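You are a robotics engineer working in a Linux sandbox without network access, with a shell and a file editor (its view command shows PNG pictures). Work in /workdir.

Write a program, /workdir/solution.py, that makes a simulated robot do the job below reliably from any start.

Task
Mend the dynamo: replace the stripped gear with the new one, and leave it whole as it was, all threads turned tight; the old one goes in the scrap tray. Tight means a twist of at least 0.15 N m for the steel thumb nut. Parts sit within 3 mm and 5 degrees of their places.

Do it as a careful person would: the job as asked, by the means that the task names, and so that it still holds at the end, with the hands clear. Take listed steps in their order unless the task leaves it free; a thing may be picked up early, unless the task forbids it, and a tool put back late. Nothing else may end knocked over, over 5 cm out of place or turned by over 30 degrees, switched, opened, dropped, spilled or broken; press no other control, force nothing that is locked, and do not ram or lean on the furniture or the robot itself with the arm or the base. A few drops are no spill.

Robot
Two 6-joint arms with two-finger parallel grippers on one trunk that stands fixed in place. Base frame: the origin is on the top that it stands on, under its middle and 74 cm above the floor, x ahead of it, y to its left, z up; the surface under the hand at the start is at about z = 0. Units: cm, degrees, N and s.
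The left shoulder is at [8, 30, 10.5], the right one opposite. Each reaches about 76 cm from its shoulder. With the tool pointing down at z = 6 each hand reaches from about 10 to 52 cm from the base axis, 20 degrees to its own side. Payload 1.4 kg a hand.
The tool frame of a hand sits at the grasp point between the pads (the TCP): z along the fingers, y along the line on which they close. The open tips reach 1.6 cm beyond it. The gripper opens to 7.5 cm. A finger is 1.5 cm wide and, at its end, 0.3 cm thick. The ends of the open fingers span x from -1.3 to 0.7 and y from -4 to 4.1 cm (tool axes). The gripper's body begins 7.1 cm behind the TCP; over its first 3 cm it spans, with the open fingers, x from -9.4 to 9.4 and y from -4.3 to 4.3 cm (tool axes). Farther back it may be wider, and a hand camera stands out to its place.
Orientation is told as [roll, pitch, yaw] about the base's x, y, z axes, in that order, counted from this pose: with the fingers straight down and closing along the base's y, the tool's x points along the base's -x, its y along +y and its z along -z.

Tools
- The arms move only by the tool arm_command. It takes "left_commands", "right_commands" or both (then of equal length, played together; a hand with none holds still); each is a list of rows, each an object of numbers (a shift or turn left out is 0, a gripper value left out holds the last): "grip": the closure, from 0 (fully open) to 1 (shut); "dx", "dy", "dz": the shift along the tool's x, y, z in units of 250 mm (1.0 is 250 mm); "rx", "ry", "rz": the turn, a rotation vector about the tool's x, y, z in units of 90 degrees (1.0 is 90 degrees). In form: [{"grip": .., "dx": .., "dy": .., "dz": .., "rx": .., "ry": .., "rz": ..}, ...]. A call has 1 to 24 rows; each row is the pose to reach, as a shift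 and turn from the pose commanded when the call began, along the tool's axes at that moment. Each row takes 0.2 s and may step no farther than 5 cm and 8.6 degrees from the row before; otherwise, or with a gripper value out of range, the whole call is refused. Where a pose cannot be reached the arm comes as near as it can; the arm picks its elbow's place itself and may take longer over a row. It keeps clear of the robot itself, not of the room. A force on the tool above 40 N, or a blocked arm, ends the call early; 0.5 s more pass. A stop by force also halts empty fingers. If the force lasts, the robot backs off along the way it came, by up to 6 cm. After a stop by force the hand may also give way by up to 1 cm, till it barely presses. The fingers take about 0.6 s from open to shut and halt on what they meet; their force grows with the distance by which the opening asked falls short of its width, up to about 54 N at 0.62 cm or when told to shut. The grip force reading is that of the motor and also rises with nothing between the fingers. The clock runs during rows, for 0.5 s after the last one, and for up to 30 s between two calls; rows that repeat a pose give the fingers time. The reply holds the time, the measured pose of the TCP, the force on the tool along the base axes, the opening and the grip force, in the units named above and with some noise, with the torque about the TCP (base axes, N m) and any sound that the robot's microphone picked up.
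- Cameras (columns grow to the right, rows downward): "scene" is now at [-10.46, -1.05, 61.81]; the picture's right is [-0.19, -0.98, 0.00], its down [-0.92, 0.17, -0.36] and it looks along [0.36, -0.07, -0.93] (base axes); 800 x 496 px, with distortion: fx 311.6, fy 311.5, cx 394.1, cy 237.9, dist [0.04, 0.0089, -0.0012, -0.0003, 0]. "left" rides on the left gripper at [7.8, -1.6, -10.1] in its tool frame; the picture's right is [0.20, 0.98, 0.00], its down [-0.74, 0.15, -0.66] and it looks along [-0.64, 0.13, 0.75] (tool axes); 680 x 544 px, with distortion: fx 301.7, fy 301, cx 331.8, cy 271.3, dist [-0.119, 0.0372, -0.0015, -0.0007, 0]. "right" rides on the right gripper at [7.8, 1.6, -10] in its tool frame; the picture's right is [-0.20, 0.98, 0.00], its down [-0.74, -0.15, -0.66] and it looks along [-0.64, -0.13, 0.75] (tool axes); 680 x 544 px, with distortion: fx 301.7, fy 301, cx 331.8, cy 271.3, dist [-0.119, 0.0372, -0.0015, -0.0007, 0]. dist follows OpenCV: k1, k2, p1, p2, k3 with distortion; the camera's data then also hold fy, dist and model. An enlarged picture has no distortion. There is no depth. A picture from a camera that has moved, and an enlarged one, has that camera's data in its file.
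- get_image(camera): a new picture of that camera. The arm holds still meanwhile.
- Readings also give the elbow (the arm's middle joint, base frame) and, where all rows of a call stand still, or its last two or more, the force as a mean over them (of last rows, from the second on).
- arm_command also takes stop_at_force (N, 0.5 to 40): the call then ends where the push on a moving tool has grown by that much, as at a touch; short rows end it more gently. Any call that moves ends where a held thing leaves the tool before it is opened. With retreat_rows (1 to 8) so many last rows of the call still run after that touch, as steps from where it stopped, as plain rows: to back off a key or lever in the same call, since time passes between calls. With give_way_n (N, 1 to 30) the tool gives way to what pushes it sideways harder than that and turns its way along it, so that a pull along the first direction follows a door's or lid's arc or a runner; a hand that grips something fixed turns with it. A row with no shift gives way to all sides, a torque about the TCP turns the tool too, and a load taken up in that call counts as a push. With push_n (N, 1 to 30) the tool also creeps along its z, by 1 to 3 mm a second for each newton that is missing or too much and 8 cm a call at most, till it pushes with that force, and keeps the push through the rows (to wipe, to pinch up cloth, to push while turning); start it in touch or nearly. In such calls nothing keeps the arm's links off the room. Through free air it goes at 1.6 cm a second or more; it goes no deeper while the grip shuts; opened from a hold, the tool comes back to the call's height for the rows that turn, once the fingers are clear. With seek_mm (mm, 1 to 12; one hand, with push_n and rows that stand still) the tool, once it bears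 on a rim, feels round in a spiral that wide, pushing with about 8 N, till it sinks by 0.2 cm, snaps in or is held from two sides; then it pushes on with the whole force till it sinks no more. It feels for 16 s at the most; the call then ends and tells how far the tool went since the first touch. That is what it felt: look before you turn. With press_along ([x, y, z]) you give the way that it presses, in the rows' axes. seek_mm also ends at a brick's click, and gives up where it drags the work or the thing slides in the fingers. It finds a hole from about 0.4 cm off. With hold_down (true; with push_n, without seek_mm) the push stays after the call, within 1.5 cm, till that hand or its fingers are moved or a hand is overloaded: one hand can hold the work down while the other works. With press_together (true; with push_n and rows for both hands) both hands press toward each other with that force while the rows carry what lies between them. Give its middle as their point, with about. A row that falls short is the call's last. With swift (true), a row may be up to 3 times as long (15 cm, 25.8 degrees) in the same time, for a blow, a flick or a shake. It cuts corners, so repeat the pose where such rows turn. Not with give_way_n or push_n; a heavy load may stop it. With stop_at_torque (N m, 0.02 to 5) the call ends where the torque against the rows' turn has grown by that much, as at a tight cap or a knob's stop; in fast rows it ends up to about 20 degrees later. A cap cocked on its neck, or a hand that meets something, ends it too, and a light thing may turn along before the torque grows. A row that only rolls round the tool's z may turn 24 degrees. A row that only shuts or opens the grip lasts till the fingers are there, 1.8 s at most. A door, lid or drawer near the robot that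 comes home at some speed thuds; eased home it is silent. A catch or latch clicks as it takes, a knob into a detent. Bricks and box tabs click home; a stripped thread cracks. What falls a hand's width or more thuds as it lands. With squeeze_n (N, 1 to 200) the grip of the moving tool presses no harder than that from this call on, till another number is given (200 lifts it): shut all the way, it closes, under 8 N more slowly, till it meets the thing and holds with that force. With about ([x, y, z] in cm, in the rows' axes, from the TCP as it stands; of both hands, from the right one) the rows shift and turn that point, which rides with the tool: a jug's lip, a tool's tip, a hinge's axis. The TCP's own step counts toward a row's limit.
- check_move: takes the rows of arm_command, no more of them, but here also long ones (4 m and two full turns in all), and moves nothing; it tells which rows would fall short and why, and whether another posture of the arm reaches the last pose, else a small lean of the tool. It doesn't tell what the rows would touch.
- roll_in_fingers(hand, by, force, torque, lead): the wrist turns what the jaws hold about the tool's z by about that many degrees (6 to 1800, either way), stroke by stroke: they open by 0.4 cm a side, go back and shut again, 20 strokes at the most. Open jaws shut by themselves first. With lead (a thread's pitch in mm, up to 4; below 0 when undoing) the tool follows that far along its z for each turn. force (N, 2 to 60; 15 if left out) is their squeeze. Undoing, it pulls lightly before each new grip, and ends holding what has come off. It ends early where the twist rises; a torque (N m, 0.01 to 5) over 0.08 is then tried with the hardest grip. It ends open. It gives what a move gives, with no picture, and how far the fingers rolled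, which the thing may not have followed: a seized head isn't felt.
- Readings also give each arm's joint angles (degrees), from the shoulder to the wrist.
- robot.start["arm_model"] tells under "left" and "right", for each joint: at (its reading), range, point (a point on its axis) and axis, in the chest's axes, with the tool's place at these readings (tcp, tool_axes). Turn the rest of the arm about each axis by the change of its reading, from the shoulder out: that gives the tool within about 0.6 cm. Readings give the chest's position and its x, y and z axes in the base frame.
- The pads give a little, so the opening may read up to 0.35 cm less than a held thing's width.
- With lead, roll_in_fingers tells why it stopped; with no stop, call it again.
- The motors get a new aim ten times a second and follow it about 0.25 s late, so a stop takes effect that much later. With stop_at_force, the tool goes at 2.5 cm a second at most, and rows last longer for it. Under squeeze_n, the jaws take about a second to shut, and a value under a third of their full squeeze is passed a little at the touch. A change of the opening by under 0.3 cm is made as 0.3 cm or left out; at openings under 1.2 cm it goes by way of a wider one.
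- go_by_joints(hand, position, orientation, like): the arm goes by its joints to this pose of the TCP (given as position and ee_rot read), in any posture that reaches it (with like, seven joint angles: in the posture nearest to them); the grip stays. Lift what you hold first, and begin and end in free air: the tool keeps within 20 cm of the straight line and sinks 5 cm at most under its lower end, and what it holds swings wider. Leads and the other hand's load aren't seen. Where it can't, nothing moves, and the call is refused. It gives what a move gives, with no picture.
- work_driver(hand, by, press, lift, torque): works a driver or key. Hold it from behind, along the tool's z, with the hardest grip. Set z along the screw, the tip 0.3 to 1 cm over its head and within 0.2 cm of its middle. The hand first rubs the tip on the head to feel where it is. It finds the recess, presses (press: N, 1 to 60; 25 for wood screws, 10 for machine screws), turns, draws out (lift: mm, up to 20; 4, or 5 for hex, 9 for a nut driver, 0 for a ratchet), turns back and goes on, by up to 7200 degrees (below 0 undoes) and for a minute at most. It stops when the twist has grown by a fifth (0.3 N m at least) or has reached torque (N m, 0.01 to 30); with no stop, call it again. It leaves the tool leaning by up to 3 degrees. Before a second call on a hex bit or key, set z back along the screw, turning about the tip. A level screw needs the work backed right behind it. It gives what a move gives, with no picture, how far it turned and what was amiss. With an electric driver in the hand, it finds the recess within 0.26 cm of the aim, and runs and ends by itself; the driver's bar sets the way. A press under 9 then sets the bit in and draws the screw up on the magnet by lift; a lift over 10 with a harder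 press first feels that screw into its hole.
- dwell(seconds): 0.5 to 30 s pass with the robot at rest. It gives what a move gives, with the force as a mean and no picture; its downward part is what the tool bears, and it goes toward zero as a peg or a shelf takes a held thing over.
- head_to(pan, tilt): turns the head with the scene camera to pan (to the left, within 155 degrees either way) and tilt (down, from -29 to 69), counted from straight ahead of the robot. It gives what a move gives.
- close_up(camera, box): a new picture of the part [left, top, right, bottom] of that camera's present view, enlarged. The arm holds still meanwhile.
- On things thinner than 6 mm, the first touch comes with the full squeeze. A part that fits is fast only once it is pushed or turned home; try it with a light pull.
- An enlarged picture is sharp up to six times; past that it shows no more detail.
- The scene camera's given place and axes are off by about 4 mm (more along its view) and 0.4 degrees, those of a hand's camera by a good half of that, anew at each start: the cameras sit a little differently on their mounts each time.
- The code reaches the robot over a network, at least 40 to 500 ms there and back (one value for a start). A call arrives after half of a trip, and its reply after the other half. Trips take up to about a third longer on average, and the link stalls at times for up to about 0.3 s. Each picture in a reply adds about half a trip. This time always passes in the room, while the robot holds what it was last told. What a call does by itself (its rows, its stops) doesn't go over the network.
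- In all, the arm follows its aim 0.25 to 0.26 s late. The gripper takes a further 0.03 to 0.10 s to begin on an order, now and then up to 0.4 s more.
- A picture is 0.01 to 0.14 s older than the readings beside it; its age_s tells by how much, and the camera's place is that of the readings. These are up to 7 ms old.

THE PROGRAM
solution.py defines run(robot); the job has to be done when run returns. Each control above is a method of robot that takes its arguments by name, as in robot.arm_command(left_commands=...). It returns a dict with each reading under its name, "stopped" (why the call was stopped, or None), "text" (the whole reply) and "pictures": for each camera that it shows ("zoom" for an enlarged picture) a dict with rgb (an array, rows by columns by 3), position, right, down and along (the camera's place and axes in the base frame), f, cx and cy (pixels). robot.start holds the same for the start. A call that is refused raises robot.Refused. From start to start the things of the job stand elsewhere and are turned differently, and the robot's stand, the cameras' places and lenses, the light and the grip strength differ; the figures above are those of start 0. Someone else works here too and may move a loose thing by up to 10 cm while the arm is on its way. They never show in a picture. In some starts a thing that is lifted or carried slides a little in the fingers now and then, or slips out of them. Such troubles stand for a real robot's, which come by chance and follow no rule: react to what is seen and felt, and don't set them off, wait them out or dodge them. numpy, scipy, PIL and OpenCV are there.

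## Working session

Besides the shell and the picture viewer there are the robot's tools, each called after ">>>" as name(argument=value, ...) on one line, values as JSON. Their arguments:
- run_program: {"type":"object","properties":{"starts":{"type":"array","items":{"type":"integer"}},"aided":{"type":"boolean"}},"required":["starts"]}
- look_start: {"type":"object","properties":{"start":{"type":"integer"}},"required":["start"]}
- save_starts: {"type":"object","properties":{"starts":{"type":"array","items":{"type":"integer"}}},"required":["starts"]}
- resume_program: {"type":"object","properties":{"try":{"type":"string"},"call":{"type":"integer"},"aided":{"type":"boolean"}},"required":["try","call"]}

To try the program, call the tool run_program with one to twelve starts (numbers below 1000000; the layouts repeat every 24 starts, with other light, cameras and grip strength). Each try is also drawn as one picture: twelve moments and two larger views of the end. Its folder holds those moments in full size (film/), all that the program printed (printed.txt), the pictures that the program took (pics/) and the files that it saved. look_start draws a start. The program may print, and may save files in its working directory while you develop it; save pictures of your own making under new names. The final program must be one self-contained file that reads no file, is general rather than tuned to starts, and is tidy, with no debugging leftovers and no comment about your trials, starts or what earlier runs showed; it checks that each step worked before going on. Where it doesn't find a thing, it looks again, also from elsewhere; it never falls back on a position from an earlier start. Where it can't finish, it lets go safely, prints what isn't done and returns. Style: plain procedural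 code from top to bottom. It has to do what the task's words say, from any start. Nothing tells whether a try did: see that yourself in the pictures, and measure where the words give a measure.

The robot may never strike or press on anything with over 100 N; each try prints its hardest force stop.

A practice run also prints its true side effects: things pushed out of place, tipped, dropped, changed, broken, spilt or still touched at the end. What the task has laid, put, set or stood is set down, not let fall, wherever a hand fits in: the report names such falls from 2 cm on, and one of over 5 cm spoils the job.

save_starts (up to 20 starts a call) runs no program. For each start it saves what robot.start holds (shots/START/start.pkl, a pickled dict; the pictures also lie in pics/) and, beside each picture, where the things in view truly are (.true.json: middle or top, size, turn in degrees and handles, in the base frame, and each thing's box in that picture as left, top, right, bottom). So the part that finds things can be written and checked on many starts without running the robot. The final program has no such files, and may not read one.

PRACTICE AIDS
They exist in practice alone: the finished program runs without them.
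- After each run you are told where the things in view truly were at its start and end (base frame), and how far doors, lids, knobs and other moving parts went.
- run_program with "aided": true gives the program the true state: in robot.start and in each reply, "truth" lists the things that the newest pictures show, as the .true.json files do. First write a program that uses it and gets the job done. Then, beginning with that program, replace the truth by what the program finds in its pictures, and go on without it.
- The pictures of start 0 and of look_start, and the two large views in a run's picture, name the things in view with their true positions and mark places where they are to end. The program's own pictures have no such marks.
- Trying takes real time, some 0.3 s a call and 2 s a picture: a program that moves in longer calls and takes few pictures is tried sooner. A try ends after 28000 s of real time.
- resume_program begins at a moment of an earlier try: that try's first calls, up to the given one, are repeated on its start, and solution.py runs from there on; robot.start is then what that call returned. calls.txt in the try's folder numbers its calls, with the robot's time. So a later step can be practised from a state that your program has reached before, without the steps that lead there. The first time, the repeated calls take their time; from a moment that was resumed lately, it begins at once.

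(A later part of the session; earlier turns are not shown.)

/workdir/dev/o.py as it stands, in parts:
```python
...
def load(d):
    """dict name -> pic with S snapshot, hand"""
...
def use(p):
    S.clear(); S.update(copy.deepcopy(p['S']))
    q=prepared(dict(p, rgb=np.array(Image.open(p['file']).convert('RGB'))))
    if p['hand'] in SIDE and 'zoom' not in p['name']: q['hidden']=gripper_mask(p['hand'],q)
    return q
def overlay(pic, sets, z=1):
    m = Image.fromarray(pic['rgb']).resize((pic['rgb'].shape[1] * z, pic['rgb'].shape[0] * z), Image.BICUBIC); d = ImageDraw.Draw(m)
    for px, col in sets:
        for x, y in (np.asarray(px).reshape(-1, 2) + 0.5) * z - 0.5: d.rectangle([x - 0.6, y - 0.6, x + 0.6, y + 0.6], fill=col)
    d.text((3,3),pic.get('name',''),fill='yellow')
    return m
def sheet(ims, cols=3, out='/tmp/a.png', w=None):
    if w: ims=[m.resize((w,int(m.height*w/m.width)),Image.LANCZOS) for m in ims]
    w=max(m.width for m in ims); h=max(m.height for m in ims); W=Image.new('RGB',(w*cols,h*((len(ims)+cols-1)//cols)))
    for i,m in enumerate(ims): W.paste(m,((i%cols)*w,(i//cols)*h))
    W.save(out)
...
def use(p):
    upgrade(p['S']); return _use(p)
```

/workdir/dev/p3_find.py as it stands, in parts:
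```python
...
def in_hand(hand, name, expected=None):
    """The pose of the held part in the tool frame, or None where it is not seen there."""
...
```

>>> run_program(starts=[62,57,15,24,2,67,77,65,28,1])

```text
start 62: the program ran to its end; ended at 879 s after 549 calls; force stops 0; side effects: none; picture: runs/046_start62/film.png
truly, at the start (base frame, cm): dynamo case middle [22.9, 10.3, 3.6], turned -90.0 degrees; large gear middle [22.9, 13.8, 5.7], turned -90.0 degrees; small gear middle [23.0, 5.7, 4.9], turned -90.0 degrees; new gear middle [21.0, 31.0, 1.3], turned 90.0 degrees; cover bar middle [22.9, 10.3, 6.2], turned -90.0 degrees; steel thumb nut middle [22.9, 20.3, 7.2], turned -90.0 degrees; steel thumb nut middle [23.0, 0.3, 7.2], turned -90.0 degrees; hand knob middle [22.9, 13.8, 7.8], turned -90.0 degrees; stripped gear middle [23.1, 8.8, 4.9], turned -81.0 degrees; scrap tray inside top [20.2, -11.8, 0.4], turned -166.0 degrees; spares tray middle [21.0, 31.0, 0.6], turned -90.0 degrees; dynamo leaflet middle [40.6, 6.9, 13.3], turned -89.0 degrees; scrap tray middle [20.2, -11.8, 1.2], turned -166.0 degrees; tape measure middle [65.0, -43.0, 3.3], turned -70.0 degrees; orange t-shirt middle [28.9, 64.7, 3.1], its own corners (two of the hem, then the upper outer ends) [[32.1, 65.8, 0.9], [29.5, 66.5, 0.1], [23.1, 73.3, 0.1], [31.6, 54.7, 0.2]], the middle of its top edge [24.5, 63.0, 0.2], 21% lying open; offcut bin middle [62.0, -58.0, 6.3], turned -90.0 degrees
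truly, at the end (base frame, cm): dynamo case middle [22.9, 10.3, 3.6], turned -89.0 degrees; large gear middle [22.9, 13.8, 5.7], turned -89.0 degrees; new gear middle [22.9, 8.8, 4.9], turned -45.0 degrees; cover bar middle [22.8, 10.4, 6.2], turned -89.0 degrees; steel thumb nut middle [22.8, 20.3, 7.2], turned -50.0 degrees; steel thumb nut middle [23.0, 0.3, 7.2], turned 59.0 degrees; hand knob middle [22.9, 13.8, 7.8], turned -89.0 degrees; stripped gear middle [19.8, -12.3, 1.3], turned -139.0 degrees; scrap tray inside top [20.2, -11.8, 0.4], turned -166.0 degrees; spares tray middle [21.0, 31.0, 0.6], turned -90.0 degrees; scrap tray middle [20.2, -11.8, 1.2], turned -166.0 degrees; dynamo leaflet middle [40.6, 6.9, 13.3], turned -89.0 degrees; orange t-shirt middle [28.9, 64.7, 3.1], its own corners (two of the hem, then the upper outer ends) [[32.1, 65.8, 0.9], [29.5, 66.5, 0.1], [23.1, 73.3, 0.1], [31.6, 54.7, 0.2]], the middle of its top edge [24.5, 63.0, 0.2], 21% lying open
ALL DONE

start 57: the program ran to its end; ended at 896 s after 549 calls; force stops 0; side effects: none; picture: runs/046_start57/film.png
truly, at the start (base frame, cm): dynamo case middle [19.2, 5.2, 3.6], turned -110.0 degrees; large gear middle [20.4, 8.5, 5.7], turned -110.0 degrees; new gear middle [21.0, 31.0, 1.3], turned 90.0 degrees; cover bar middle [19.2, 5.2, 6.2], turned -110.0 degrees; steel thumb nut middle [22.6, 14.6, 7.2], turned -110.0 degrees; steel thumb nut middle [15.8, -4.2, 7.2], turned -110.0 degrees; hand knob middle [20.4, 8.5, 7.8], turned -110.0 degrees; stripped gear middle [18.8, 3.8, 4.9], turned -101.0 degrees; scrap tray inside top [21.9, -22.3, 0.4], turned -85.0 degrees; spares tray middle [21.0, 31.0, 0.6], turned -90.0 degrees;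 scrap tray middle [21.9, -22.3, 1.2], turned -85.0 degrees; dynamo leaflet middle [40.0, 7.0, 13.3], turned -90.0 degrees; tape measure middle [65.0, -43.0, 3.3], turned -70.0 degrees; orange t-shirt middle [28.9, 64.7, 3.1], its own corners (two of the hem, then the upper outer ends) [[32.1, 65.8, 0.9], [29.5, 66.5, 0.1], [23.1, 73.3, 0.1], [31.6, 54.7, 0.2]], the middle of its top edge [24.5, 63.0, 0.2], 21% lying open; offcut bin middle [62.0, -58.0, 6.3], turned -90.0 degrees
truly, at the end (base frame, cm): dynamo case middle [19.2, 5.3, 3.6], turned -111.0 degrees; large gear middle [20.4, 8.6, 5.7], turned -111.0 degrees; new gear middle [18.7, 3.9, 4.9], turned -65.0 degrees; cover bar middle [19.2, 5.4, 6.2], turned -111.0 degrees; steel thumb nut middle [22.7, 14.7, 7.2], turned -121.0 degrees; steel thumb nut middle [15.7, -4.0, 7.2], turned 81.0 degrees; hand knob middle [20.4, 8.6, 7.8], turned -110.0 degrees; stripped gear middle [21.2, -22.4, 1.3], turned 150.0 degrees; scrap tray inside top [21.9, -22.3, 0.4], turned -85.0 degrees; spares tray middle [21.0, 31.0, 0.6], turned -90.0 degrees; scrap tray middle [21.9, -22.3, 1.2], turned -85.0 degrees; dynamo leaflet middle [40.0, 7.0, 13.3], turned -90.0 degrees; orange t-shirt middle [28.9, 64.6, 3.0], its own corners (two of the hem, then the upper outer ends) [[32.1, 65.8, 0.9], [29.5, 66.5, 0.1], [23.1, 73.3, 0.1], [31.6, 54.7, 0.2]], the middle of its top edge [24.5, 63.0, 0.2], 21% lying open
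ALL DONE

start 15: the program ran to its end; ended at 976 s after 582 calls; force stops 0; side effects: none; picture: runs/046_start15/film.png
truly, at the start (base frame, cm): dynamo case middle [14.6, 8.0, 3.6], turned -93.0 degrees; large gear middle [14.8, 11.5, 5.7], turned -93.0 degrees; new gear middle [21.0, 36.0, 1.3], turned 90.0 degrees; cover bar middle [14.6, 8.0, 6.2], turned -93.0 degrees; steel thumb nut middle [15.2, 17.9, 7.2], turned -93.0 degrees; steel thumb nut middle [14.1, -2.0, 7.2], turned -93.0 degrees; hand knob middle [14.8, 11.5, 7.8], turned -93.0 degrees; stripped gear middle [14.7, 6.4, 4.9], turned -84.0 degrees; scrap tray inside top [21.0, -12.5, 0.4], turned -90.0 degrees; spares tray middle [21.0, 36.0, 0.6], turned -90.0 degrees; dynamo leaflet middle [40.1, 7.4, 13.3], turned -95.0 degrees; tape measure middle [65.0, -38.0, 3.3], turned -70.0 degrees; scrap tray middle [21.0, -12.5, 1.2], turned -90.0 degrees; offcut bin middle [62.0, -53.0, 6.3], turned -90.0 degrees; orange t-shirt middle [28.9, 69.7, 3.1], its own corners (two of the hem, then the upper outer ends) [[32.1, 70.8, 0.9], [29.5, 71.5, 0.1], [23.1, 78.3, 0.1], [31.6, 59.7, 0.2]], the middle of its top edge [24.5, 68.0, 0.2], 21% lying open
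truly, at the end (base frame, cm): dynamo case middle [15.1, 8.3, 3.6], turned -95.0 degrees; large gear middle [15.3, 11.8, 5.7], turned -95.0 degrees; new gear middle [14.9, 6.8, 4.9], turned -68.0 degrees; cover bar middle [15.0, 8.3, 6.2], turned -95.0 degrees; steel thumb nut middle [15.9, 18.3, 7.2], turned -14.0 degrees; steel thumb nut middle [14.3, -1.6, 7.2], turned 91.0 degrees; hand knob middle [15.3, 11.8, 7.8], turned -94.0 degrees; stripped gear middle [20.8, -13.2, 1.3], turned -140.0 degrees; scrap tray inside top [21.0, -12.5, 0.4], turned -90.0 degrees; spares tray middle [21.0, 36.0, 0.6], turned -90.0 degrees; scrap tray middle [21.0, -12.5, 1.2], turned -90.0 degrees; dynamo leaflet middle [40.1, 7.4, 13.3], turned -95.0 degrees; orange t-shirt middle [28.9, 69.7, 3.1], its own corners (two of the hem, then the upper outer ends) [[32.1, 70.8, 0.9], [29.5, 71.5, 0.1], [23.1, 78.3, 0.1], [31.6, 59.7, 0.2]], the middle of its top edge [24.5, 68.0, 0.2], 21% lying open
ALL DONE

start 24: the program ran to its end; ended at 864 s after 538 calls; force stops 0; side effects: none; picture: runs/046_start24/film.png
truly, at the start (base frame, cm): dynamo case middle [19.1, 4.2, 3.6], turned -77.0 degrees; large gear middle [18.4, 7.7, 5.7], turned -77.0 degrees; new gear middle [21.0, 31.0, 1.3], turned 90.0 degrees; cover bar middle [19.1, 4.2, 6.2], turned -77.0 degrees; steel thumb nut middle [16.9, 14.0, 7.2], turned -77.0 degrees; steel thumb nut middle [21.3, -5.5, 7.2], turned -77.0 degrees; hand knob middle [18.4, 7.7, 7.8], turned -77.0 degrees; stripped gear middle [19.6, 2.8, 4.9], turned -68.0 degrees; scrap tray inside top [21.4, -21.1, 0.4], turned -90.0 degrees; spares tray middle [21.0, 31.0, 0.6], turned -90.0 degrees; scrap tray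 middle [21.4, -21.1, 1.2], turned -90.0 degrees; dynamo leaflet middle [39.5, 0.1, 13.3], turned -91.0 degrees; tape measure middle [65.0, -43.0, 3.3], turned -70.0 degrees; offcut bin middle [62.0, -58.0, 6.3], turned -90.0 degrees; orange t-shirt middle [28.9, 64.7, 3.1], its own corners (two of the hem, then the upper outer ends) [[32.1, 65.8, 0.9], [29.5, 66.5, 0.1], [23.1, 73.3, 0.1], [31.6, 54.7, 0.2]], the middle of its top edge [24.5, 63.0, 0.2], 21% lying open; magnifying glass middle [63.0, 66.0, 0.9], turned -65.0 degrees
truly, at the end (base frame, cm): dynamo case middle [18.8, 4.3, 3.6], turned -78.0 degrees; large gear middle [18.0, 7.7, 5.7], turned -78.0 degrees; new gear middle [19.1, 2.8, 4.9], turned -32.0 degrees; cover bar middle [18.7, 4.3, 6.2], turned -78.0 degrees; steel thumb nut middle [16.7, 14.1, 7.2], turned -58.0 degrees; steel thumb nut middle [20.8, -5.5, 7.2], turned 107.0 degrees; hand knob middle [18.0, 7.7, 7.8], turned -78.0 degrees; stripped gear middle [21.3, -21.7, 1.3], turned 153.0 degrees; scrap tray inside top [21.4, -21.1, 0.4], turned -90.0 degrees; spares tray middle [21.0, 31.0, 0.6], turned -90.0 degrees; scrap tray middle [21.4, -21.1, 1.2], turned -90.0 degrees; dynamo leaflet middle [39.5, 0.1, 13.3], turned -91.0 degrees; orange t-shirt middle [28.9, 64.6, 3.0], its own corners (two of the hem, then the upper outer ends) [[32.1, 65.8, 0.9], [29.5, 66.5, 0.1], [23.1, 73.3, 0.1], [31.6, 54.7, 0.2]], the middle of its top edge [24.5, 63.0, 0.2], 21% lying open
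ALL DONE

start 2: the program ran to its end; ended at 861 s after 536 calls; force stops 0; side effects: none; picture: runs/046_start2/film.png
truly, at the start (base frame, cm): dynamo case middle [17.8, 4.3, 3.6], turned -81.0 degrees; large gear middle [17.3, 7.8, 5.7], turned -81.0 degrees; new gear middle [21.0, 31.0, 1.3], turned 90.0 degrees; cover bar middle [17.8, 4.3, 6.2], turned -81.0 degrees; steel thumb nut middle [16.2, 14.2, 7.2], turned -81.0 degrees; steel thumb nut middle [19.4, -5.5, 7.2], turned -81.0 degrees; hand knob middle [17.3, 7.8, 7.8], turned -81.0 degrees; stripped gear middle [18.2, 2.8, 4.9], turned -72.0 degrees; scrap tray inside top [21.5, -19.1, 0.4], turned -87.0 degrees; spares tray middle [21.0, 31.0, 0.6], turned -90.0 degrees; scrap tray middle [21.5, -19.1, 1.2], turned -87.0 degrees; dynamo leaflet middle [40.0, 0.8, 13.3], turned -87.0 degrees; tape measure middle [65.0, -43.0, 3.3], turned -70.0 degrees; offcut bin middle [62.0, -58.0, 6.3], turned -90.0 degrees; orange t-shirt middle [28.9, 64.7, 3.1], its own corners (two of the hem, then the upper outer ends) [[32.1, 65.8, 0.9], [29.5, 66.5, 0.1], [23.1, 73.3, 0.1], [31.6, 54.7, 0.2]], the middle of its top edge [24.5, 63.0, 0.2], 21% lying open; magnifying glass middle [63.0, 66.0, 0.9], turned -65.0 degrees
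truly, at the end (base frame, cm): dynamo case middle [17.7, 4.4, 3.6], turned -80.0 degrees; large gear middle [17.1, 7.8, 5.7], turned -80.0 degrees; new gear middle [17.9, 2.9, 4.9], turned -71.0 degrees; cover bar middle [17.7, 4.4, 6.2], turned -80.0 degrees; steel thumb nut middle [16.0, 14.3, 7.2], turned -41.0 degrees; steel thumb nut middle [19.4, -5.4, 7.2], turned 102.0 degrees; hand knob middle [17.1, 7.8, 7.8], turned -80.0 degrees; stripped gear middle [20.8, -19.9, 1.3], turned 159.0 degrees; scrap tray inside top [21.5, -19.1, 0.4], turned -87.0 degrees; spares tray middle [21.0, 31.0, 0.6], turned -90.0 degrees; scrap tray middle [21.5, -19.1, 1.2], turned -87.0 degrees; dynamo leaflet middle [40.0, 0.8, 13.3], turned -87.0 degrees; orange t-shirt middle [28.9, 64.7, 3.0], its own corners (two of the hem, then the upper outer ends) [[32.1, 65.8, 0.9], [29.5, 66.5, 0.1], [23.1, 73.3, 0.1], [31.6, 54.7, 0.2]], the middle of its top edge [24.5, 63.0, 0.2], 21% lying open
ALL DONE

start 67: the program ran to its end; ended at 987 s after 642 calls; force stops 0; side effects: none; picture: runs/046_start67/film.png
truly, at the start (base frame, cm): dynamo case middle [12.7, 5.7, 3.6], turned -91.0 degrees; large gear middle [12.7, 9.2, 5.7], turned -91.0 degrees; new gear middle [21.0, 31.0, 1.3], turned 90.0 degrees; cover bar middle [12.7, 5.7, 6.2], turned -91.0 degrees; steel thumb nut middle [12.8, 15.7, 7.2], turned -91.0 degrees; steel thumb nut middle [12.6, -4.3, 7.2], turned -91.0 degrees; hand knob middle [12.7, 9.2, 7.8], turned -91.0 degrees; stripped gear middle [12.8, 4.2, 4.9], turned -82.0 degrees; scrap tray inside top [21.8, -20.6, 0.4], turned -93.0 degrees; spares tray middle [21.0, 31.0, 0.6], turned -90.0 degrees; scrap tray middle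 [21.8, -20.6, 1.2], turned -93.0 degrees; dynamo leaflet middle [40.1, 8.0, 13.3], turned -92.0 degrees; tape measure middle [65.0, -43.0, 3.3], turned -70.0 degrees; orange t-shirt middle [28.9, 64.7, 3.1], its own corners (two of the hem, then the upper outer ends) [[32.1, 65.8, 0.9], [29.5, 66.5, 0.1], [23.1, 73.3, 0.1], [31.6, 54.7, 0.2]], the middle of its top edge [24.5, 63.0, 0.2], 21% lying open; offcut bin middle [62.0, -58.0, 6.3], turned -90.0 degrees
truly, at the end (base frame, cm): dynamo case middle [12.8, 6.0, 3.6], turned -91.0 degrees; large gear middle [12.8, 9.6, 5.7], turned -91.0 degrees; new gear middle [12.8, 4.5, 4.9], turned -46.0 degrees; cover bar middle [12.8, 6.1, 6.2], turned -91.0 degrees; steel thumb nut middle [12.9, 16.0, 7.2], turned -19.0 degrees; steel thumb nut middle [12.6, -4.0, 7.2], turned 96.0 degrees; hand knob middle [12.8, 9.6, 7.8], turned -90.0 degrees; stripped gear middle [21.2, -21.4, 1.3], turned 154.0 degrees; scrap tray inside top [21.8, -20.6, 0.4], turned -93.0 degrees; spares tray middle [21.0, 31.0, 0.6], turned -90.0 degrees; scrap tray middle [21.8, -20.6, 1.2], turned -93.0 degrees; dynamo leaflet middle [40.1, 8.0, 13.3], turned -92.0 degrees; orange t-shirt middle [28.9, 64.6, 3.0], its own corners (two of the hem, then the upper outer ends) [[32.1, 65.8, 0.9], [29.5, 66.5, 0.1], [23.1, 73.3, 0.1], [31.6, 54.7, 0.2]], the middle of its top edge [24.5, 63.0, 0.2], 21% lying open
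ALL DONE

start 77: the program ran to its end; ended at 1012 s after 547 calls; force stops 0; side effects: none; picture: runs/046_start77/film.png
truly, at the start (base frame, cm): dynamo case middle [18.4, 9.3, 3.6], turned -77.0 degrees; large gear middle [17.7, 12.7, 5.7], turned -77.0 degrees; new gear middle [21.0, 31.0, 1.3], turned 90.0 degrees; cover bar middle [18.4, 9.3, 6.2], turned -77.0 degrees; steel thumb nut middle [16.2, 19.1, 7.2], turned -77.0 degrees; steel thumb nut middle [20.7, -0.4, 7.2], turned -77.0 degrees; hand knob middle [17.7, 12.7, 7.8], turned -77.0 degrees; stripped gear middle [18.9, 7.9, 4.9], turned -68.0 degrees; scrap tray inside top [16.9, -11.8, 0.4], turned -3.0 degrees; spares tray middle [21.0, 31.0, 0.6], turned -90.0 degrees; dynamo leaflet middle [40.1, -1.9, 13.3], turned -89.0 degrees; tape measure middle [65.0, -43.0, 3.3], turned -70.0 degrees; scrap tray middle [16.9, -11.8, 1.2], turned -3.0 degrees; offcut bin middle [62.0, -58.0, 6.3], turned -90.0 degrees; orange t-shirt middle [28.9, 64.7, 3.1], its own corners (two of the hem, then the upper outer ends) [[32.1, 65.8, 0.9], [29.5, 66.5, 0.1], [23.1, 73.3, 0.1], [31.6, 54.7, 0.2]], the middle of its top edge [24.5, 63.0, 0.2], 21% lying open; magnifying glass middle [63.0, 66.0, 0.9], turned -65.0 degrees
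truly, at the end (base frame, cm): dynamo case middle [18.9, 10.1, 3.6], turned -80.0 degrees; large gear middle [18.3, 13.6, 5.7], turned -80.0 degrees; new gear middle [19.2, 8.6, 4.9], turned -35.0 degrees; cover bar middle [18.9, 10.1, 6.2], turned -80.0 degrees; steel thumb nut middle [17.1, 19.9, 7.2], turned -22.0 degrees; steel thumb nut middle [20.7, 0.3, 7.2], turned 83.0 degrees; hand knob middle [18.3, 13.6, 7.8], turned -80.0 degrees; stripped gear middle [16.6, -12.3, 1.3], turned -131.0 degrees; scrap tray inside top [16.9, -11.8, 0.4], turned -3.0 degrees; spares tray middle [21.0, 31.0, 0.6], turned -90.0 degrees; scrap tray middle [16.9, -11.8, 1.2], turned -3.0 degrees; dynamo leaflet middle [40.1, -1.9, 13.3], turned -89.0 degrees; orange t-shirt middle [28.9, 64.6, 3.0], its own corners (two of the hem, then the upper outer ends) [[32.1, 65.8, 0.9], [29.5, 66.5, 0.1], [23.1, 73.3, 0.1], [31.6, 54.7, 0.2]], the middle of its top edge [24.5, 63.0, 0.2], 21% lying open
ALL DONE

start 65: the program ran to its end; ended at 866 s after 564 calls; force stops 0; side effects: none; picture: runs/046_start65/film.png
truly, at the start (base frame, cm): dynamo case middle [19.2, 7.2, 3.6], turned -84.0 degrees; large gear middle [18.9, 10.7, 5.7], turned -84.0 degrees; new gear middle [21.0, 31.0, 1.3], turned 90.0 degrees; cover bar middle [19.2, 7.2, 6.2], turned -84.0 degrees; steel thumb nut middle [18.2, 17.2, 7.2], turned -84.0 degrees; steel thumb nut middle [20.2, -2.7, 7.2], turned -84.0 degrees; hand knob middle [18.9, 10.7, 7.8], turned -84.0 degrees; stripped gear middle [19.5, 5.7, 4.9], turned -75.0 degrees; scrap tray inside top [22.7, -18.0, 0.4], turned -93.0 degrees; spares tray middle [21.0, 31.0, 0.6], turned -90.0 degrees; scrap tray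 middle [22.7, -18.0, 1.2], turned -93.0 degrees; dynamo leaflet middle [39.8, -1.9, 13.3], turned -90.0 degrees; tape measure middle [65.0, -43.0, 3.3], turned -70.0 degrees; offcut bin middle [62.0, -58.0, 6.3], turned -90.0 degrees; orange t-shirt middle [28.9, 64.7, 3.1], its own corners (two of the hem, then the upper outer ends) [[32.1, 65.8, 0.9], [29.5, 66.5, 0.1], [23.1, 73.3, 0.1], [31.6, 54.7, 0.2]], the middle of its top edge [24.5, 63.0, 0.2], 21% lying open; magnifying glass middle [63.0, 66.0, 0.9], turned -65.0 degrees
truly, at the end (base frame, cm): dynamo case middle [19.0, 7.7, 3.6], turned -85.0 degrees; large gear middle [18.7, 11.2, 5.7], turned -85.0 degrees; new gear middle [19.2, 6.1, 4.9], turned -40.0 degrees; cover bar middle [19.0, 7.7, 6.2], turned -85.0 degrees; steel thumb nut middle [18.1, 17.6, 7.2], turned -47.0 degrees; steel thumb nut middle [20.0, -2.3, 7.2], turned 90.0 degrees; hand knob middle [18.7, 11.2, 7.8], turned -85.0 degrees; stripped gear middle [22.5, -18.5, 1.3], turned -156.0 degrees; scrap tray inside top [22.7, -18.0, 0.4], turned -93.0 degrees; spares tray middle [21.0, 31.0, 0.6], turned -90.0 degrees; scrap tray middle [22.7, -18.0, 1.2], turned -93.0 degrees; dynamo leaflet middle [39.8, -1.9, 13.3], turned -90.0 degrees; orange t-shirt middle [28.9, 64.7, 3.0], its own corners (two of the hem, then the upper outer ends) [[32.1, 65.8, 0.9], [29.5, 66.5, 0.1], [23.1, 73.3, 0.1], [31.6, 54.7, 0.2]], the middle of its top edge [24.5, 63.0, 0.2], 21% lying open
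ALL DONE

start 28: the program ran to its end; ended at 926 s after 599 calls; force stops 0; side effects: none; picture: runs/046_start28/film.png
truly, at the start (base frame, cm): dynamo case middle [18.5, 7.4, 3.6], turned -67.0 degrees; large gear middle [17.2, 10.6, 5.7], turned -67.0 degrees; new gear middle [21.0, 31.0, 1.3], turned 90.0 degrees; cover bar middle [18.5, 7.4, 6.2], turned -67.0 degrees; steel thumb nut middle [14.6, 16.6, 7.2], turned -67.0 degrees; steel thumb nut middle [22.4, -1.8, 7.2], turned -67.0 degrees; hand knob middle [17.2, 10.6, 7.8], turned -67.0 degrees; stripped gear middle [19.2, 6.0, 4.9], turned -58.0 degrees; scrap tray inside top [22.0, -17.1, 0.4], turned -95.0 degrees; spares tray middle [21.0, 31.0, 0.6], turned -90.0 degrees; dynamo leaflet middle [40.4, 9.6, 13.3], turned -91.0 degrees; scrap tray middle [22.0, -17.1, 1.2], turned -95.0 degrees; tape measure middle [65.0, -43.0, 3.3], turned -70.0 degrees; orange t-shirt middle [28.9, 64.7, 3.1], its own corners (two of the hem, then the upper outer ends) [[32.1, 65.8, 0.9], [29.5, 66.5, 0.1], [23.1, 73.3, 0.1], [31.6, 54.7, 0.2]], the middle of its top edge [24.5, 63.0, 0.2], 21% lying open; offcut bin middle [62.0, -58.0, 6.3], turned -90.0 degrees
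truly, at the end (base frame, cm): dynamo case middle [18.2, 7.9, 3.6], turned -67.0 degrees; large gear middle [16.9, 11.1, 5.7], turned -67.0 degrees; new gear middle [18.8, 6.5, 4.9], turned -23.0 degrees; cover bar middle [18.3, 8.0, 6.2], turned -67.0 degrees; steel thumb nut middle [14.4, 17.1, 7.2], turned 12.0 degrees; steel thumb nut middle [22.1, -1.3, 7.2], turned 100.0 degrees; hand knob middle [16.9, 11.1, 7.8], turned -68.0 degrees; stripped gear middle [21.8, -17.7, 1.3], turned -152.0 degrees; scrap tray inside top [22.0, -17.1, 0.4], turned -95.0 degrees; spares tray middle [21.0, 31.0, 0.6], turned -90.0 degrees; scrap tray middle [22.0, -17.1, 1.2], turned -95.0 degrees; dynamo leaflet middle [40.4, 9.6, 13.3], turned -91.0 degrees; orange t-shirt middle [28.9, 64.6, 3.0], its own corners (two of the hem, then the upper outer ends) [[32.1, 65.8, 0.9], [29.5, 66.5, 0.1], [23.1, 73.3, 0.1], [31.6, 54.7, 0.2]], the middle of its top edge [24.5, 63.0, 0.2], 21% lying open
ALL DONE

start 1: the program ran to its end; ended at 1000 s after 569 calls; force stops 0; side effects: none; picture: runs/046_start1/film.png
truly, at the start (base frame, cm): dynamo case middle [20.4, 4.7, 3.6], turned -101.0 degrees; large gear middle [21.1, 8.1, 5.7], turned -101.0 degrees; new gear middle [21.0, 31.0, 1.3], turned 90.0 degrees; cover bar middle [20.4, 4.7, 6.2], turned -101.0 degrees; steel thumb nut middle [22.2, 14.5, 7.2], turned -101.0 degrees; steel thumb nut middle [18.6, -5.2, 7.2], turned -101.0 degrees; hand knob middle [21.1, 8.1, 7.8], turned -101.0 degrees; stripped gear middle [20.3, 3.1, 4.9], turned -92.0 degrees; scrap tray inside top [21.9, -17.4, 0.4], turned -88.0 degrees; spares tray middle [21.0, 31.0, 0.6], turned -90.0 degrees; scrap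 tray middle [21.9, -17.4, 1.2], turned -88.0 degrees; orange t-shirt middle [28.9, 64.7, 3.1], its own corners (two of the hem, then the upper outer ends) [[32.1, 65.8, 0.9], [29.5, 66.5, 0.1], [23.1, 73.3, 0.1], [31.6, 54.7, 0.2]], the middle of its top edge [24.5, 63.0, 0.2], 21% lying open; dynamo leaflet middle [39.6, 11.8, 13.3], turned -89.0 degrees; tape measure middle [65.0, -43.0, 3.3], turned -70.0 degrees; magnifying glass middle [63.0, 66.0, 0.9], turned -65.0 degrees; offcut bin middle [62.0, -58.0, 6.3], turned -90.0 degrees
truly, at the end (base frame, cm): dynamo case middle [20.3, 4.8, 3.6], turned -100.0 degrees; large gear middle [20.9, 8.3, 5.7], turned -100.0 degrees; new gear middle [20.0, 3.3, 4.9], turned -56.0 degrees; cover bar middle [20.2, 4.9, 6.2], turned -100.0 degrees; steel thumb nut middle [22.0, 14.7, 7.2], turned -114.0 degrees; steel thumb nut middle [18.5, -5.0, 7.2], turned 85.0 degrees; hand knob middle [20.9, 8.3, 7.8], turned -100.0 degrees; stripped gear middle [21.6, -18.0, 1.3], turned -153.0 degrees; scrap tray inside top [21.9, -17.4, 0.4], turned -88.0 degrees; spares tray middle [21.0, 31.0, 0.6], turned -90.0 degrees; scrap tray middle [21.9, -17.4, 1.2], turned -88.0 degrees; dynamo leaflet middle [39.6, 11.8, 13.3], turned -89.0 degrees; orange t-shirt middle [28.9, 64.7, 3.1], its own corners (two of the hem, then the upper outer ends) [[32.1, 65.8, 0.9], [29.5, 66.5, 0.1], [23.1, 73.3, 0.1], [31.6, 54.7, 0.2]], the middle of its top edge [24.5, 63.0, 0.2], 21% lying open
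ALL DONE
```

```bash
cd /workdir/runs; for d in 046*; do echo "== $d"; grep 'bare \|spot bar\|closely bar\|grasp bar\|in hand bar\|ODD\|spot knob' $d/trace.txt | sed 's/ [0-9]*s w[0-9]*\]/]/; s/  */ /g' | awk '/in hand bar/{n++; if(n>1 && $9==p) next; p=$9} {print}' | cut -c1-140; done | head -150
```

```text
== 046_start1
[13] bare 26 0.983 [ 26.8 47.5 0. 0. 0. -45. ]
[22] ODD left [21.2 8. 10.9] ['heard: pop'] w 4.45 F [-1.4, 0.9, -1.7]
[190] spot knob 2 0.89 [20.74 53.51 0. 0. 0. 0. ] [21.12 53.76 -0. 0.01 0.02 -0.25]
[281] spot bar 11 0.87 [ 27.18 47.7 1.34 2.63 6.35 -44.95] [ 26.8 47.77 1.37 2.61 6.36 -44.92]
[283] grasp bar [-0. -0. 0.65 0. -0.02 0. ]
[285] closely bar 1.0 [ 26.89 47.85 1.25 3.02 7.62 -44.63]
[291] in hand bar 0.97 0.94 [0.03 0.07 0.06 0.01 1.02 0.12]
[298] in hand bar 0.79 0.82 [0.01 0.06 0.09 0.01 1.31 0.15]
[309] in hand bar 0.82 0.8 [ 0.01 0.06 0.1 -0.17 0.85 0.06]
[534] spot knob 2 0.9 [21.12 53.76 -0. 0.01 0.02 -0.25] [20.8 53.84 -0. 0.01 0.01 -0.72]
[561] ODD left [20.7 8.7 8.5] ['heard: snap'] w 4.42 F [-1.6, -2.1, 24.2]
== 046_start15
[14] bare 26 0.984 [ 27.2 47.5 0. 0. 0. -45. ]
[23] ODD left [15.2 11.5 11. ] ['heard: pop'] w 4.45 F [0.5, 0.0, -2.0]
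[202] spot knob 2 0.76 [21.24 53.51 0. 0. 0. 0. ] [20.96 53.81 -0.01 -0.01 0.03 -0.71]
[290] spot bar 11 0.71 [ 27.03 47.74 1.34 2.63 6.35 -44.95] [ 26.06 48.66 1.48 2.68 6.54 -44.94]
[292] grasp bar [-0. -0. 0.65 0. -0.02 0. ]
[294] closely bar 0.83 [ 26.29 48.54 1.17 1.97 7.1 -44.68]
[300] in hand bar 0.93 0.82 [ 0.63 0.06 -0.25 -0.19 1.56 0.25]
[307] in hand bar 0.84 0.79 [ 0.63 0.05 -0.99 -0.19 2.64 0.18]
[543] spot knob 2 0.78 [20.96 53.81 -0.01 -0.01 0.03 -0.71] [20.7 53.87 -0.02 -0.01 0.03 -0.46]
[574] ODD left [15.6 12.3 8.4] ['heard: snap'] w 4.42 F [-0.8, -1.4, 23.6]
== 046_start2
[13] bare 26 0.984 [ 27. 47. 0. 0. 0. -45.]
[20] ODD left [17. 8. 11.] ['heard: pop'] w 4.45 F [-0.8, 0.4, -1.0]
[183] spot knob 2 0.82 [20.99 53.01 0. 0. 0. 0. ] [21.01 53.29 -0. 0. 0.02 -1.07]
[274] spot bar 11 0.86 [ 27.08 47.23 1.34 2.63 6.35 -44.95] [ 26.88 47.37 1.35 2.6 6.44 -45.12]
[276] grasp bar [-0. -0. 0.65 0. -0.02 0. ]
[278] closely bar 1.0 [ 26.93 47.34 1.22 3.13 7.77 -44.91]
[284] in hand bar 0.99 0.94 [-0.01 0.06 0. -0.02 1.25 0.26]
[291] in hand bar 0.89 0.68 [-0.04 0.04 0.07 0.06 1.43 0.29]
[295] in hand bar 0.88 0.77 [-0.04 0.04 0.06 0.03 1.4 0.25]
[500] spot knob 2 0.78 [21.01 53.29 -0. 0. 0.02 -1.07] [20.92 53.36 -0.01 0. 0.04 -1.36]
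[527] ODD left [16.7 8. 8.4] ['heard: snap'] w 4.42 F [0.8, -0.6, 24.1]
== 046_start24
[13] bare 26 0.985 [ 27.5 47.5 0. 0. 0. -45. ]
[20] ODD left [18.7 7.7 11. ] ['heard: pop'] w 4.44 F [0.5, 1.4, -2.0]
[183] spot knob 3 0.87 [21.49 53.51 0. 0. 0. 0. ] [21.5 53.53 -0. 0.01 0.02 -0.5 ]
[267] spot bar 11 1.0 [ 27.57 47.46 1.34 2.63 6.35 -44.95] [ 27.55 47.61 1.36 2.62 6.33 -45.21]
[269] grasp bar [-0. -0. 0.65 0. -0.02 0. ]
[271] closely bar 1.0 [ 27.56 47.58 1.46 2.95 6.38 -45.2 ]
[277] in hand bar 0.96 0.95 [-0.05 0.08 0.11 0.01 0.06 0.19]
[284] in hand bar 0.88 0.92 [-0.07 0.07 0.15 -0.15 0.25 0.2 ]
[288] in hand bar 0.86 0.97 [-0.07 0.07 0.14 -0.2 0.31 0.21]
[293] in hand bar 0.87 0.86 [-0.07 0.07 0.15 -0.21 0.27 0.17]
[498] spot knob 2 0.89 [21.5 53.53 -0. 0.01 0.02 -0.5 ] [21.2 53.64 -0. 0.01 0.02 -0.78]
[529] ODD left [18. 7.8 8.5] ['heard: snap'] w 4.41 F [1.9, -3.1, 25.3]
== 046_start28
[13] bare 26 0.985 [ 27.2 47.2 0. 0. 0. -45. ]
[21] ODD left [17.7 10.4 10.9] ['heard: pop'] w 4.44 F [0.4, -0.6, -1.6]
[210] spot knob 2 0.85 [21.24 53.26 0. 0. 0. 0. ] [21.48 53.52 -0.02 -0.01 0.04 0.41]
[293] spot bar 11 0.8 [ 27.54 47.46 1.34 2.63 6.35 -44.95] [ 27.23 47.53 1.36 2.59 6.38 -45.44]
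[295] grasp bar [-0. -0. 0.65 0. -0.02 0. ]
[297] closely bar 1.0 [ 27.42 47.52 1.12 3.18 7.9 -45.15]
[303] in hand bar 0.72 0.81 [ 0.03 0.01 0.1 -0.1 -0.99 -0.65]
[324] in hand bar 0.66 0.71 [ 0.02 0. 0.18 -0.46 -0.6 -0.9 ]
[349] in hand bar 0.84 0.77 [-0.02 0.05 0.01 -0.59 -0.74 0.01]
[564] spot knob 2 0.78 [21.48 53.52 -0.02 -0.01 0.04 0.41] [21.15 53.6 -0.02 -0.02 0.03 0.23]
[591] ODD left [16.6 11.3 8.5] ['heard: snap'] w 4.41 F [0.1, -1.5, 24.6]
== 046_start57
[13] bare 26 0.985 [ 27.5 47. 0. 0. 0. -45. ]
[21] ODD left [20.3 8. 10.9] ['heard: pop'] w 4.44 F [-0.8, 3.0, -2.5]
[183] spot knob 3 0.95 [21.49 53.01 0. 0. 0. 0. ] [21.81 53.06 0. 0.01 0.03 -0.1 ]
[269] spot bar 11 0.97 [ 27.88 46.99 1.34 2.63 6.35 -44.95] [ 27.64 46.87 1.34 2.83 6.78 -44.67]
[271] grasp bar [-0. 0. 0.65 -0. -0.02 -0. ]
[273] closely bar 1.0 [ 27.74 46.94 1.48 3.39 7.47 -44.69]
[279] in hand bar 0.98 0.88 [ 0.03 0.06 -0.01 0.02 0.74 0.17]
[290] in hand bar 0.87 0.91 [-0. 0.05 0.04 -0.13 1.01 0.17]
[299] in hand bar 0.86 0.77 [-0. 0.06 0.05 -0.22 1.12 0.2 ]
[511] spot knob 2 0.97 [21.81 53.06 0. 0.01 0.03 -0.1 ] [21.74 52.93 -0. -0. 0.03 -0.16]
[540] ODD left [20. 8.7 8.2] ['heard: snap'] w 4.44 F [-1.5, -0.8, 24.2]
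== 046_start62
[13] bare 26 0.984 [ 27. 47.2 0. 0. 0. -45. ]
[21] ODD left [23.2 14. 10.9] ['heard: pop'] w 4.42 F [-0.5, 2.6, -3.2]
[182] spot knob 2 0.94 [20.99 53.26 0. 0. 0. 0. ] [21.12 53.47 0. 0.02 0.02 -0.43]
[266] spot bar 11 0.94 [ 27.19 47.4 1.34 2.63 6.35 -44.95] [ 26.95 47.55 1.36 2.8 6.73 -44.78]
[268] grasp bar [-0. 0. 0.65 -0. -0.02 -0. ]
[270] closely bar 1.0 [ 26.91 47.53 1.46 3.16 7.18 -44.69]
[276] in hand bar 0.95 0.95 [-0.08 0.07 0.05 0.13 0.48 0.2 ]
[283] in hand bar 0.92 0.92 [-0.1 0.07 0.07 0.09 0.63 0.18]
[304] in hand bar 0.9 0.82 [-0.09 0.07 0.06 0.11 0.41 0.12]
[516] spot knob 2 0.93 [21.12 53.47 0. 0.02 0.02 -0.43] [21.16 53.5 -0. 0. 0.03 -0.91]
[540] ODD left [22.6 14.1 8.4] ['heard: snap'] w 4.42 F [-2.3, -2.9, 23.8]
== 046_start65
[13] bare 26 0.984 [ 27. 47. 0. 0. 0. -45.]
[21] ODD left [19.1 10.7 11. ] ['heard: pop'] w 4.43 F [-2.1, 1.2, -2.8]
[193] spot knob 2 0.92 [20.99 53.01 0. 0. 0. 0. ] [21.35 53.21 -0.01 0.02 0.03 -0.13]
[277] spot bar 11 0.86 [ 27.42 47.14 1.34 2.63 6.35 -44.95] [ 27.06 47.4 1.38 2.64 6.45 -44.79]
[279] grasp bar [-0. -0. 0.65 0. -0.02 0. ]
[281] closely bar 1.0 [ 27.21 47.41 1.27 3.39 7.88 -44.63]
[287] in hand bar 0.92 0.91 [ 0.04 0.06 0.06 0.02 0.78 -0.46]
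[294] in hand bar 0.9 0.82 [ 0.01 0.05 0.1 0.06 1.27 -0.4 ]
[521] spot knob 3 0.8 [21.35 53.21 -0.01 0.02 0.03 -0.13] [21.25 53.29 -0.01 0. 0.03 -0.31]
[556] ODD left [18.6 11.5 8.9] ['heard: snap'] w 4.39 F [0.2, -1.8, 24.3]
== 046_start67
[17] bare 26 0.984 [ 27. 47.2 0. 0. 0. -45. ]
[27] ODD left [13.1 9.4 10.9] ['heard: pop'] w 4.43 F [0.1, 0.0, -1.3]
[210] spot knob 2 0.79 [20.99 53.26 0. 0. 0. 0. ] [21.13 53.35 -0.01 0. 0.04 -0.31]
[295] spot bar 11 0.87 [ 27.2 47.28 1.34 2.63 6.35 -44.95] [ 26.7 47.7 1.4 2.54 6.33 -45.53]
[297] grasp bar [-0. -0. 0.65 0. -0.01 0.01]
[299] closely bar 1.0 [ 26.79 47.7 1.17 3.19 7.97 -45.2 ]
[305] in hand bar 0.9 0.88 [ 0.11 0.04 0.15 -0.22 0.36 -0.45]
[312] in hand bar 0.82 0.59 [ 0.08 0.02 0.24 -0.36 0.67 -0.41]
[328] in hand bar 0.61 0.57 [ 0.05 0.03 0.38 -0.52 1.19 -0.23]
[334] in hand bar 0.7 0.61 [ 0.05 0. 0.34 -0.63 2.03 -0.6 ]
[350] in hand bar 0.63 0.53 [ 0.11 0.01 0.44 -0.81 1.58 -0.65]
[370] in hand bar 0.83 0.72 [ 0.06 0.03 0.23 -0.97 0.6 -0.3 ]
[383] in hand bar 0.85 0.77 [ 0.07 0.05 0.19 -1.28 0.36 -0.08]
[600] spot knob 2 0.78 [21.13 53.35 -0.01 0. 0.04 -0.31] [20.86 53.36 -0.01 0. 0.04 -0.84]
[631] ODD left [12.7 9.8 8.3] ['heard: snap'] w 4.43 F [0.3, -1.4, 23.7]
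== 046_start77
[14] bare 26 0.985 [ 27.5 47.2 0. 0. 0. -45. ]
[24] ODD left [17.6 13. 11. ] ['heard: pop'] w 4.45 F [-1.0, 1.1, -2.6]
[188] spot knob 2 0.79 [21.49 53.26 0. 0. 0. 0. ] [21.51 52.75 -0.02 -0.01 0.04 0.4 ]
[270] spot bar 11 0.96 [ 27.58 46.69 1.34 2.63 6.35 -44.95] [ 27.41 47.06 1.36 2.71 6.64 -44.98]
[272] grasp bar [-0. -0. 0.65 0. -0.02 0. ]
[274] closely bar 1.0 [ 27.49 47.01 1.19 2.91 6.93 -44.92]
[280] in hand bar 0.96 0.98 [-0.01 0.08 0.01 -0.17 -0.01 -0.03]
[287] in hand bar 0.84 0.91 [-0.03 0.08 0.04 -0.33 0.16 -0. ]
[291] in hand bar 0.87 0.94 [-0.03 0.08 0.05 -0.47 0.19 -0.01]
[298] in hand bar 0.92 0.79 [-0.03 0.08 0.06 -0.69 0.35 -0.01]
[512] spot knob 2 0.79 [21.51 52.75 -0.02 -0.01 0.04 0.4 ] [21.23 52.95 -0.02 -0.02 0.03 0.78]
[538] ODD left [17.9 14.1 8.4] ['heard: snap'] w 4.42 F [1.2, -2.8, 22.9]
```

```bash
cd /workdir/runs; for d in 046_start67 046_start28 046_start62; do echo == $d; sed -n '/===== 7/,/===== 8/p' $d/trace.txt | grep 'hover\|threaded\|in hand\|lower\|on axis' | sed 's/ [0-9]*s w[0-9]*\]/]/; s/  */ /g' | cut -c1-130; done | head -90; for d in 039* 046*; do echo -n "$d:$(grep -c 'threaded bar' $d/trace.txt)/$(sed -n '/===== 7/,/===== 8/p' $d/trace.txt | grep -c hover) "; done
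```

```text
== 046_start67
[301] lower -0.06 [-0.8, 0.1, 1.6] True
[305] in hand bar 0.9 0.88 [ 0.11 0.04 0.15 -0.22 0.36 -0.45]
[312] in hand bar 0.82 0.59 [ 0.08 0.02 0.24 -0.36 0.67 -0.41]
[316] in hand bar 0.84 0.71 [ 0.05 0.02 0.25 -0.45 0.57 -0.41]
[318] hover [[-0.08, 0.0, 0.09], [-0.08, 0.12, 0.04]] [0.3 0.1 0.3]
[320] hover [[-0.08, -0.02, -0.01], [-0.08, -0.03, 0.01]] [-0.1 -0. -0. ]
[322] hover [[0.07, 0.12, 0.06], [0.07, 0.0, 0.0]] [-0.1 0.2 -0.3]
[324] hover [[-0.01, -0.04, -0.01], [-0.01, 0.01, 0.02]] [ 0.2 -0.1 0.1]
[325] lower 0.99 [-0.2, -1.0, 3.6] False
[326] lower 0.99 [-0.8, 1.8, -0.5] False
[328] in hand bar 0.61 0.57 [ 0.05 0.03 0.38 -0.52 1.19 -0.23]
[329] threaded bar [-0.07 -0.06 6.83 0.14 0.42 0.36] [-0.8, 1.8, -0.5]
[334] in hand bar 0.7 0.61 [ 0.05 0. 0.34 -0.63 2.03 -0.6 ]
[336] hover [[-0.05, -0.03, 0.17], [-0.05, -0.07, 0.1]] [-0.2 0.2 -0.1]
[338] hover [[0.05, 0.04, 0.01], [0.05, 0.01, 0.02]] [-0.1 -0. -0.1]
[340] hover [[0.06, -0.06, 0.0], [0.06, -0.04, 0.07]] [ 0.2 -0.2 0.1]
[342] hover [[-0.04, 0.16, -0.01], [-0.04, 0.03, -0.02]] [-0.1 0. -0.4]
[344] hover [[-0.07, -0.08, 0.08], [-0.07, 0.07, 0.05]] [-0. 0.1 0.4]
[346] hover [[0.0, 0.06, -0.07], [0.0, -0.05, -0.06]] [-0. -0. -0.3]
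[347] lower 1.07 [-0.2, 0.3, 1.3] False
[348] lower 1.06 [-0.7, -1.3, 1.9] False
[350] in hand bar 0.63 0.53 [ 0.11 0.01 0.44 -0.81 1.58 -0.65]
[351] threaded bar [-0.03 -0.1 6.88 -0.14 -0.25 0.01] [-0.7, -1.3, 1.9]
[356] in hand bar 0.72 0.61 [ 0.15 0.01 0.33 -0.89 1.37 -1.19]
[358] hover [[-0.05, 0.23, 0.13], [-0.05, 0.1, 0.14]] [ 0.3 -0. -0.4]
[360] hover [[0.06, -0.02, 0.1], [0.06, -0.03, 0.08]] [-0. 0.1 -0. ]
[362] hover [[-0.08, -0.05, -0.07], [-0.08, 0.01, -0.05]] [ 0. -0. 0.2]
[364] hover [[0.02, 0.08, -0.01], [0.02, 0.03, -0.03]] [-0.1 0.1 -0.1]
[366] hover [[0.04, -0.04, -0.14], [0.04, -0.05, -0.05]] [ 0.1 -0.2 -0. ]
[367] lower 1.68 [-0.3, 4.5, 0.8] False
[368] lower 1.67 [-1.3, 3.1, -0.4] False
[370] in hand bar 0.83 0.72 [ 0.06 0.03 0.23 -0.97 0.6 -0.3 ]
[371] threaded bar [ 0.02 -0.02 7.26 0.03 -0.99 0.9 ] [-1.3, 3.1, -0.4]
[376] in hand bar 0.81 0.76 [ 0.07 0.03 0.23 -1.14 0.7 -0.27]
[378] hover [[-0.07, 0.16, 0.14], [-0.07, 0.03, 0.06]] [-0. 0.2 -0.4]
[380] hover [[0.05, -0.01, -0.04], [0.05, -0.0, -0.06]] [0.1 0.1 0. ]
[381] lower 0.45 [0.0, 0.2, 1.4] False
[383] in hand bar 0.85 0.77 [ 0.07 0.05 0.19 -1.28 0.36 -0.08]
[384] threaded bar [-0.08 -0.02 6.09 0.07 -0.39 0.15] [0.0, 0.2, 1.4]
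[389] on axis bar 0.91 [-0.05 0. 0.02 0.1 0.12 0.32]
== 046_start28
[299] lower 0.02 [-0.3, 0.2, 1.9] True
[303] in hand bar 0.72 0.81 [ 0.03 0.01 0.1 -0.1 -0.99 -0.65]
[310] in hand bar 0.65 0.71 [ 0. 0.01 0.15 -0.35 -0.84 -0.62]
[314] in hand bar 0.66 0.7 [ 0.01 0.01 0.15 -0.36 -0.94 -0.68]
[316] hover [[0.01, 0.13, -0.18], [0.01, -0.02, -0.19]] [-0.3 0. -0.4]
[318] hover [[0.03, -0.02, 0.19], [0.03, 0.08, 0.18]] [0.2 0. 0.3]
[320] hover [[0.01, -0.03, -0.07], [0.01, 0.02, -0.02]] [ 0.1 -0.1 0.1]
[321] lower 1.03 [0.1, 1.4, 1.2] False
[322] lower 1.03 [-0.6, -0.2, 2.9] False
[324] in hand bar 0.66 0.71 [ 0.02 0. 0.18 -0.46 -0.6 -0.9 ]
[325] threaded bar [-0.01 -0.08 6.78 -0.07 0.06 -0.09] [-0.6, -0.2, 2.9]
[330] in hand bar 0.64 0.65 [ 0.03 0. 0.18 -0.42 -0.69 -0.97]
[332] hover [[-0.02, 0.01, 0.1], [-0.02, 0.0, 0.09]] [ 0.1 0. -0. ]
[333] lower 1.69 [-1.6, 3.5, 0.4] False
[334] lower 1.68 [-0.5, -0.1, 0.7] False
[336] in hand bar 0.83 0.85 [-0.02 0.05 -0. -0.48 -0.64 -0.02]
[337] threaded bar [-0.08 0.05 7.18 0.04 -0.04 0.96] [-0.5, -0.1, 0.7]
[342] in hand bar 0.87 0.85 [-0.02 0.05 -0. -0.56 -0.67 -0.01]
[344] hover [[-0.06, 0.04, 0.08], [-0.06, -0.1, 0.02]] [-0.2 0.2 -0.4]
[346] hover [[0.01, -0.04, -0.02], [0.01, 0.02, 0.02]] [-0.1 -0.1 0.2]
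[347] lower 0.34 [-0.8, -1.0, 1.4] False
[349] in hand bar 0.84 0.77 [-0.02 0.05 0.01 -0.59 -0.74 0.01]
[350] threaded bar [ 0.06 0.02 6.05 0.1 -0.06 0.19] [-0.8, -1.0, 1.4]
[356] on axis bar 0.96 [ 0.01 0.01 0.1 -0.03 0.1 0.16]
== 046_start62
[272] lower -0.02 [0.1, 0.1, 2.4] True
[276] in hand bar 0.95 0.95 [-0.08 0.07 0.05 0.13 0.48 0.2 ]
[283] in hand bar 0.92 0.92 [-0.1 0.07 0.07 0.09 0.63 0.18]
[287] in hand bar 0.91 0.94 [-0.1 0.07 0.07 0.16 0.58 0.17]
[289] hover [[-0.01, 0.12, -0.01], [-0.01, 0.05, 0.03]] [ 0.1 -0.1 -0.2]
[291] hover [[-0.06, -0.04, 0.02], [-0.06, -0.05, -0.01]] [ 0.2 0.1 -0. ]
[293] hover [[0.06, -0.01, -0.02], [0.06, 0.07, -0.04]] [-0. 0.1 0.2]
[295] hover [[-0.1, 0.12, -0.03], [-0.1, -0.02, 0.02]] [-0.2 -0.2 -0.4]
[297] hover [[-0.02, -0.1, 0.1], [-0.02, -0.05, 0.03]] [0.1 0.2 0.1]
[299] hover [[0.13, 0.03, -0.05], [0.13, 0.0, -0.0]] [ 0. -0.1 -0.1]
[301] hover [[-0.05, -0.1, -0.0], [-0.05, -0.07, -0.02]] [-0.3 0.1 0.1]
[302] lower 0.32 [-1.8, 2.0, -0.8] False
[304] in hand bar 0.9 0.82 [-0.09 0.07 0.06 0.11 0.41 0.12]
[305] threaded bar [-0.05 -0.06 6. -0.25 -0.02 0.01] [-1.8, 2.0, -0.8]
[311] on axis bar 0.86 [-0.04 -0.06 0.01 0.12 0.18 0.04]
039_start51:1/5 039_start52:1/3 039_start53:1/2 039_start54:1/4 039_start55:1/6 039_start56:1/5 039_start57:1/5 039_start58:1/2 039_start59:1/4 039_start60:1/7 039_start61:1/5 039_start62:0/0 046_start1:1/2 046_start15:1/3 046_start2:1/3 046_start24:1/1 046_start28:3/6 046_start57:1/3 046_start62:1/7 046_start65:1/3 046_start67:4/17 046_start77:1/2 
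```

```bash
cd /workdir/dev; cat > t50.py <<'EOF'
exec(open('o.py').read())
import sys
DBG={}
ims=[]
for d,calls in eval(sys.argv[1]):
    P={p['call']:p for p in load(d).values()}
    for c in calls:
        seq=[P[c-1],P[c]]
        def picture(h): return use(seq[0])
        def enlarged(h,pt,w):
            ims.append(overlay(use(seq[0]),[(DBG['good'],'lime'),(DBG['bad'],'red')])); return use(seq[1])
        use(seq[0]); in_hand('left','bar')
        ims.append(overlay(use(seq[1]),[(DBG['at'],'cyan'),(DBG['good'],'lime'),(DBG['bad'],'red')]))
sheet(ims,2,w=800)
EOF
python3 t50.py "[('046_start28',(310,)),('046_start67',(334,))]"
```

```text
in hand bar 0.68 0.68 [-0.02  0.04  0.19 -0.08 -0.61  0.05]
in hand bar 0.72 0.61 [ 0.07 -0.    0.34 -0.33  1.37 -0.75]
```

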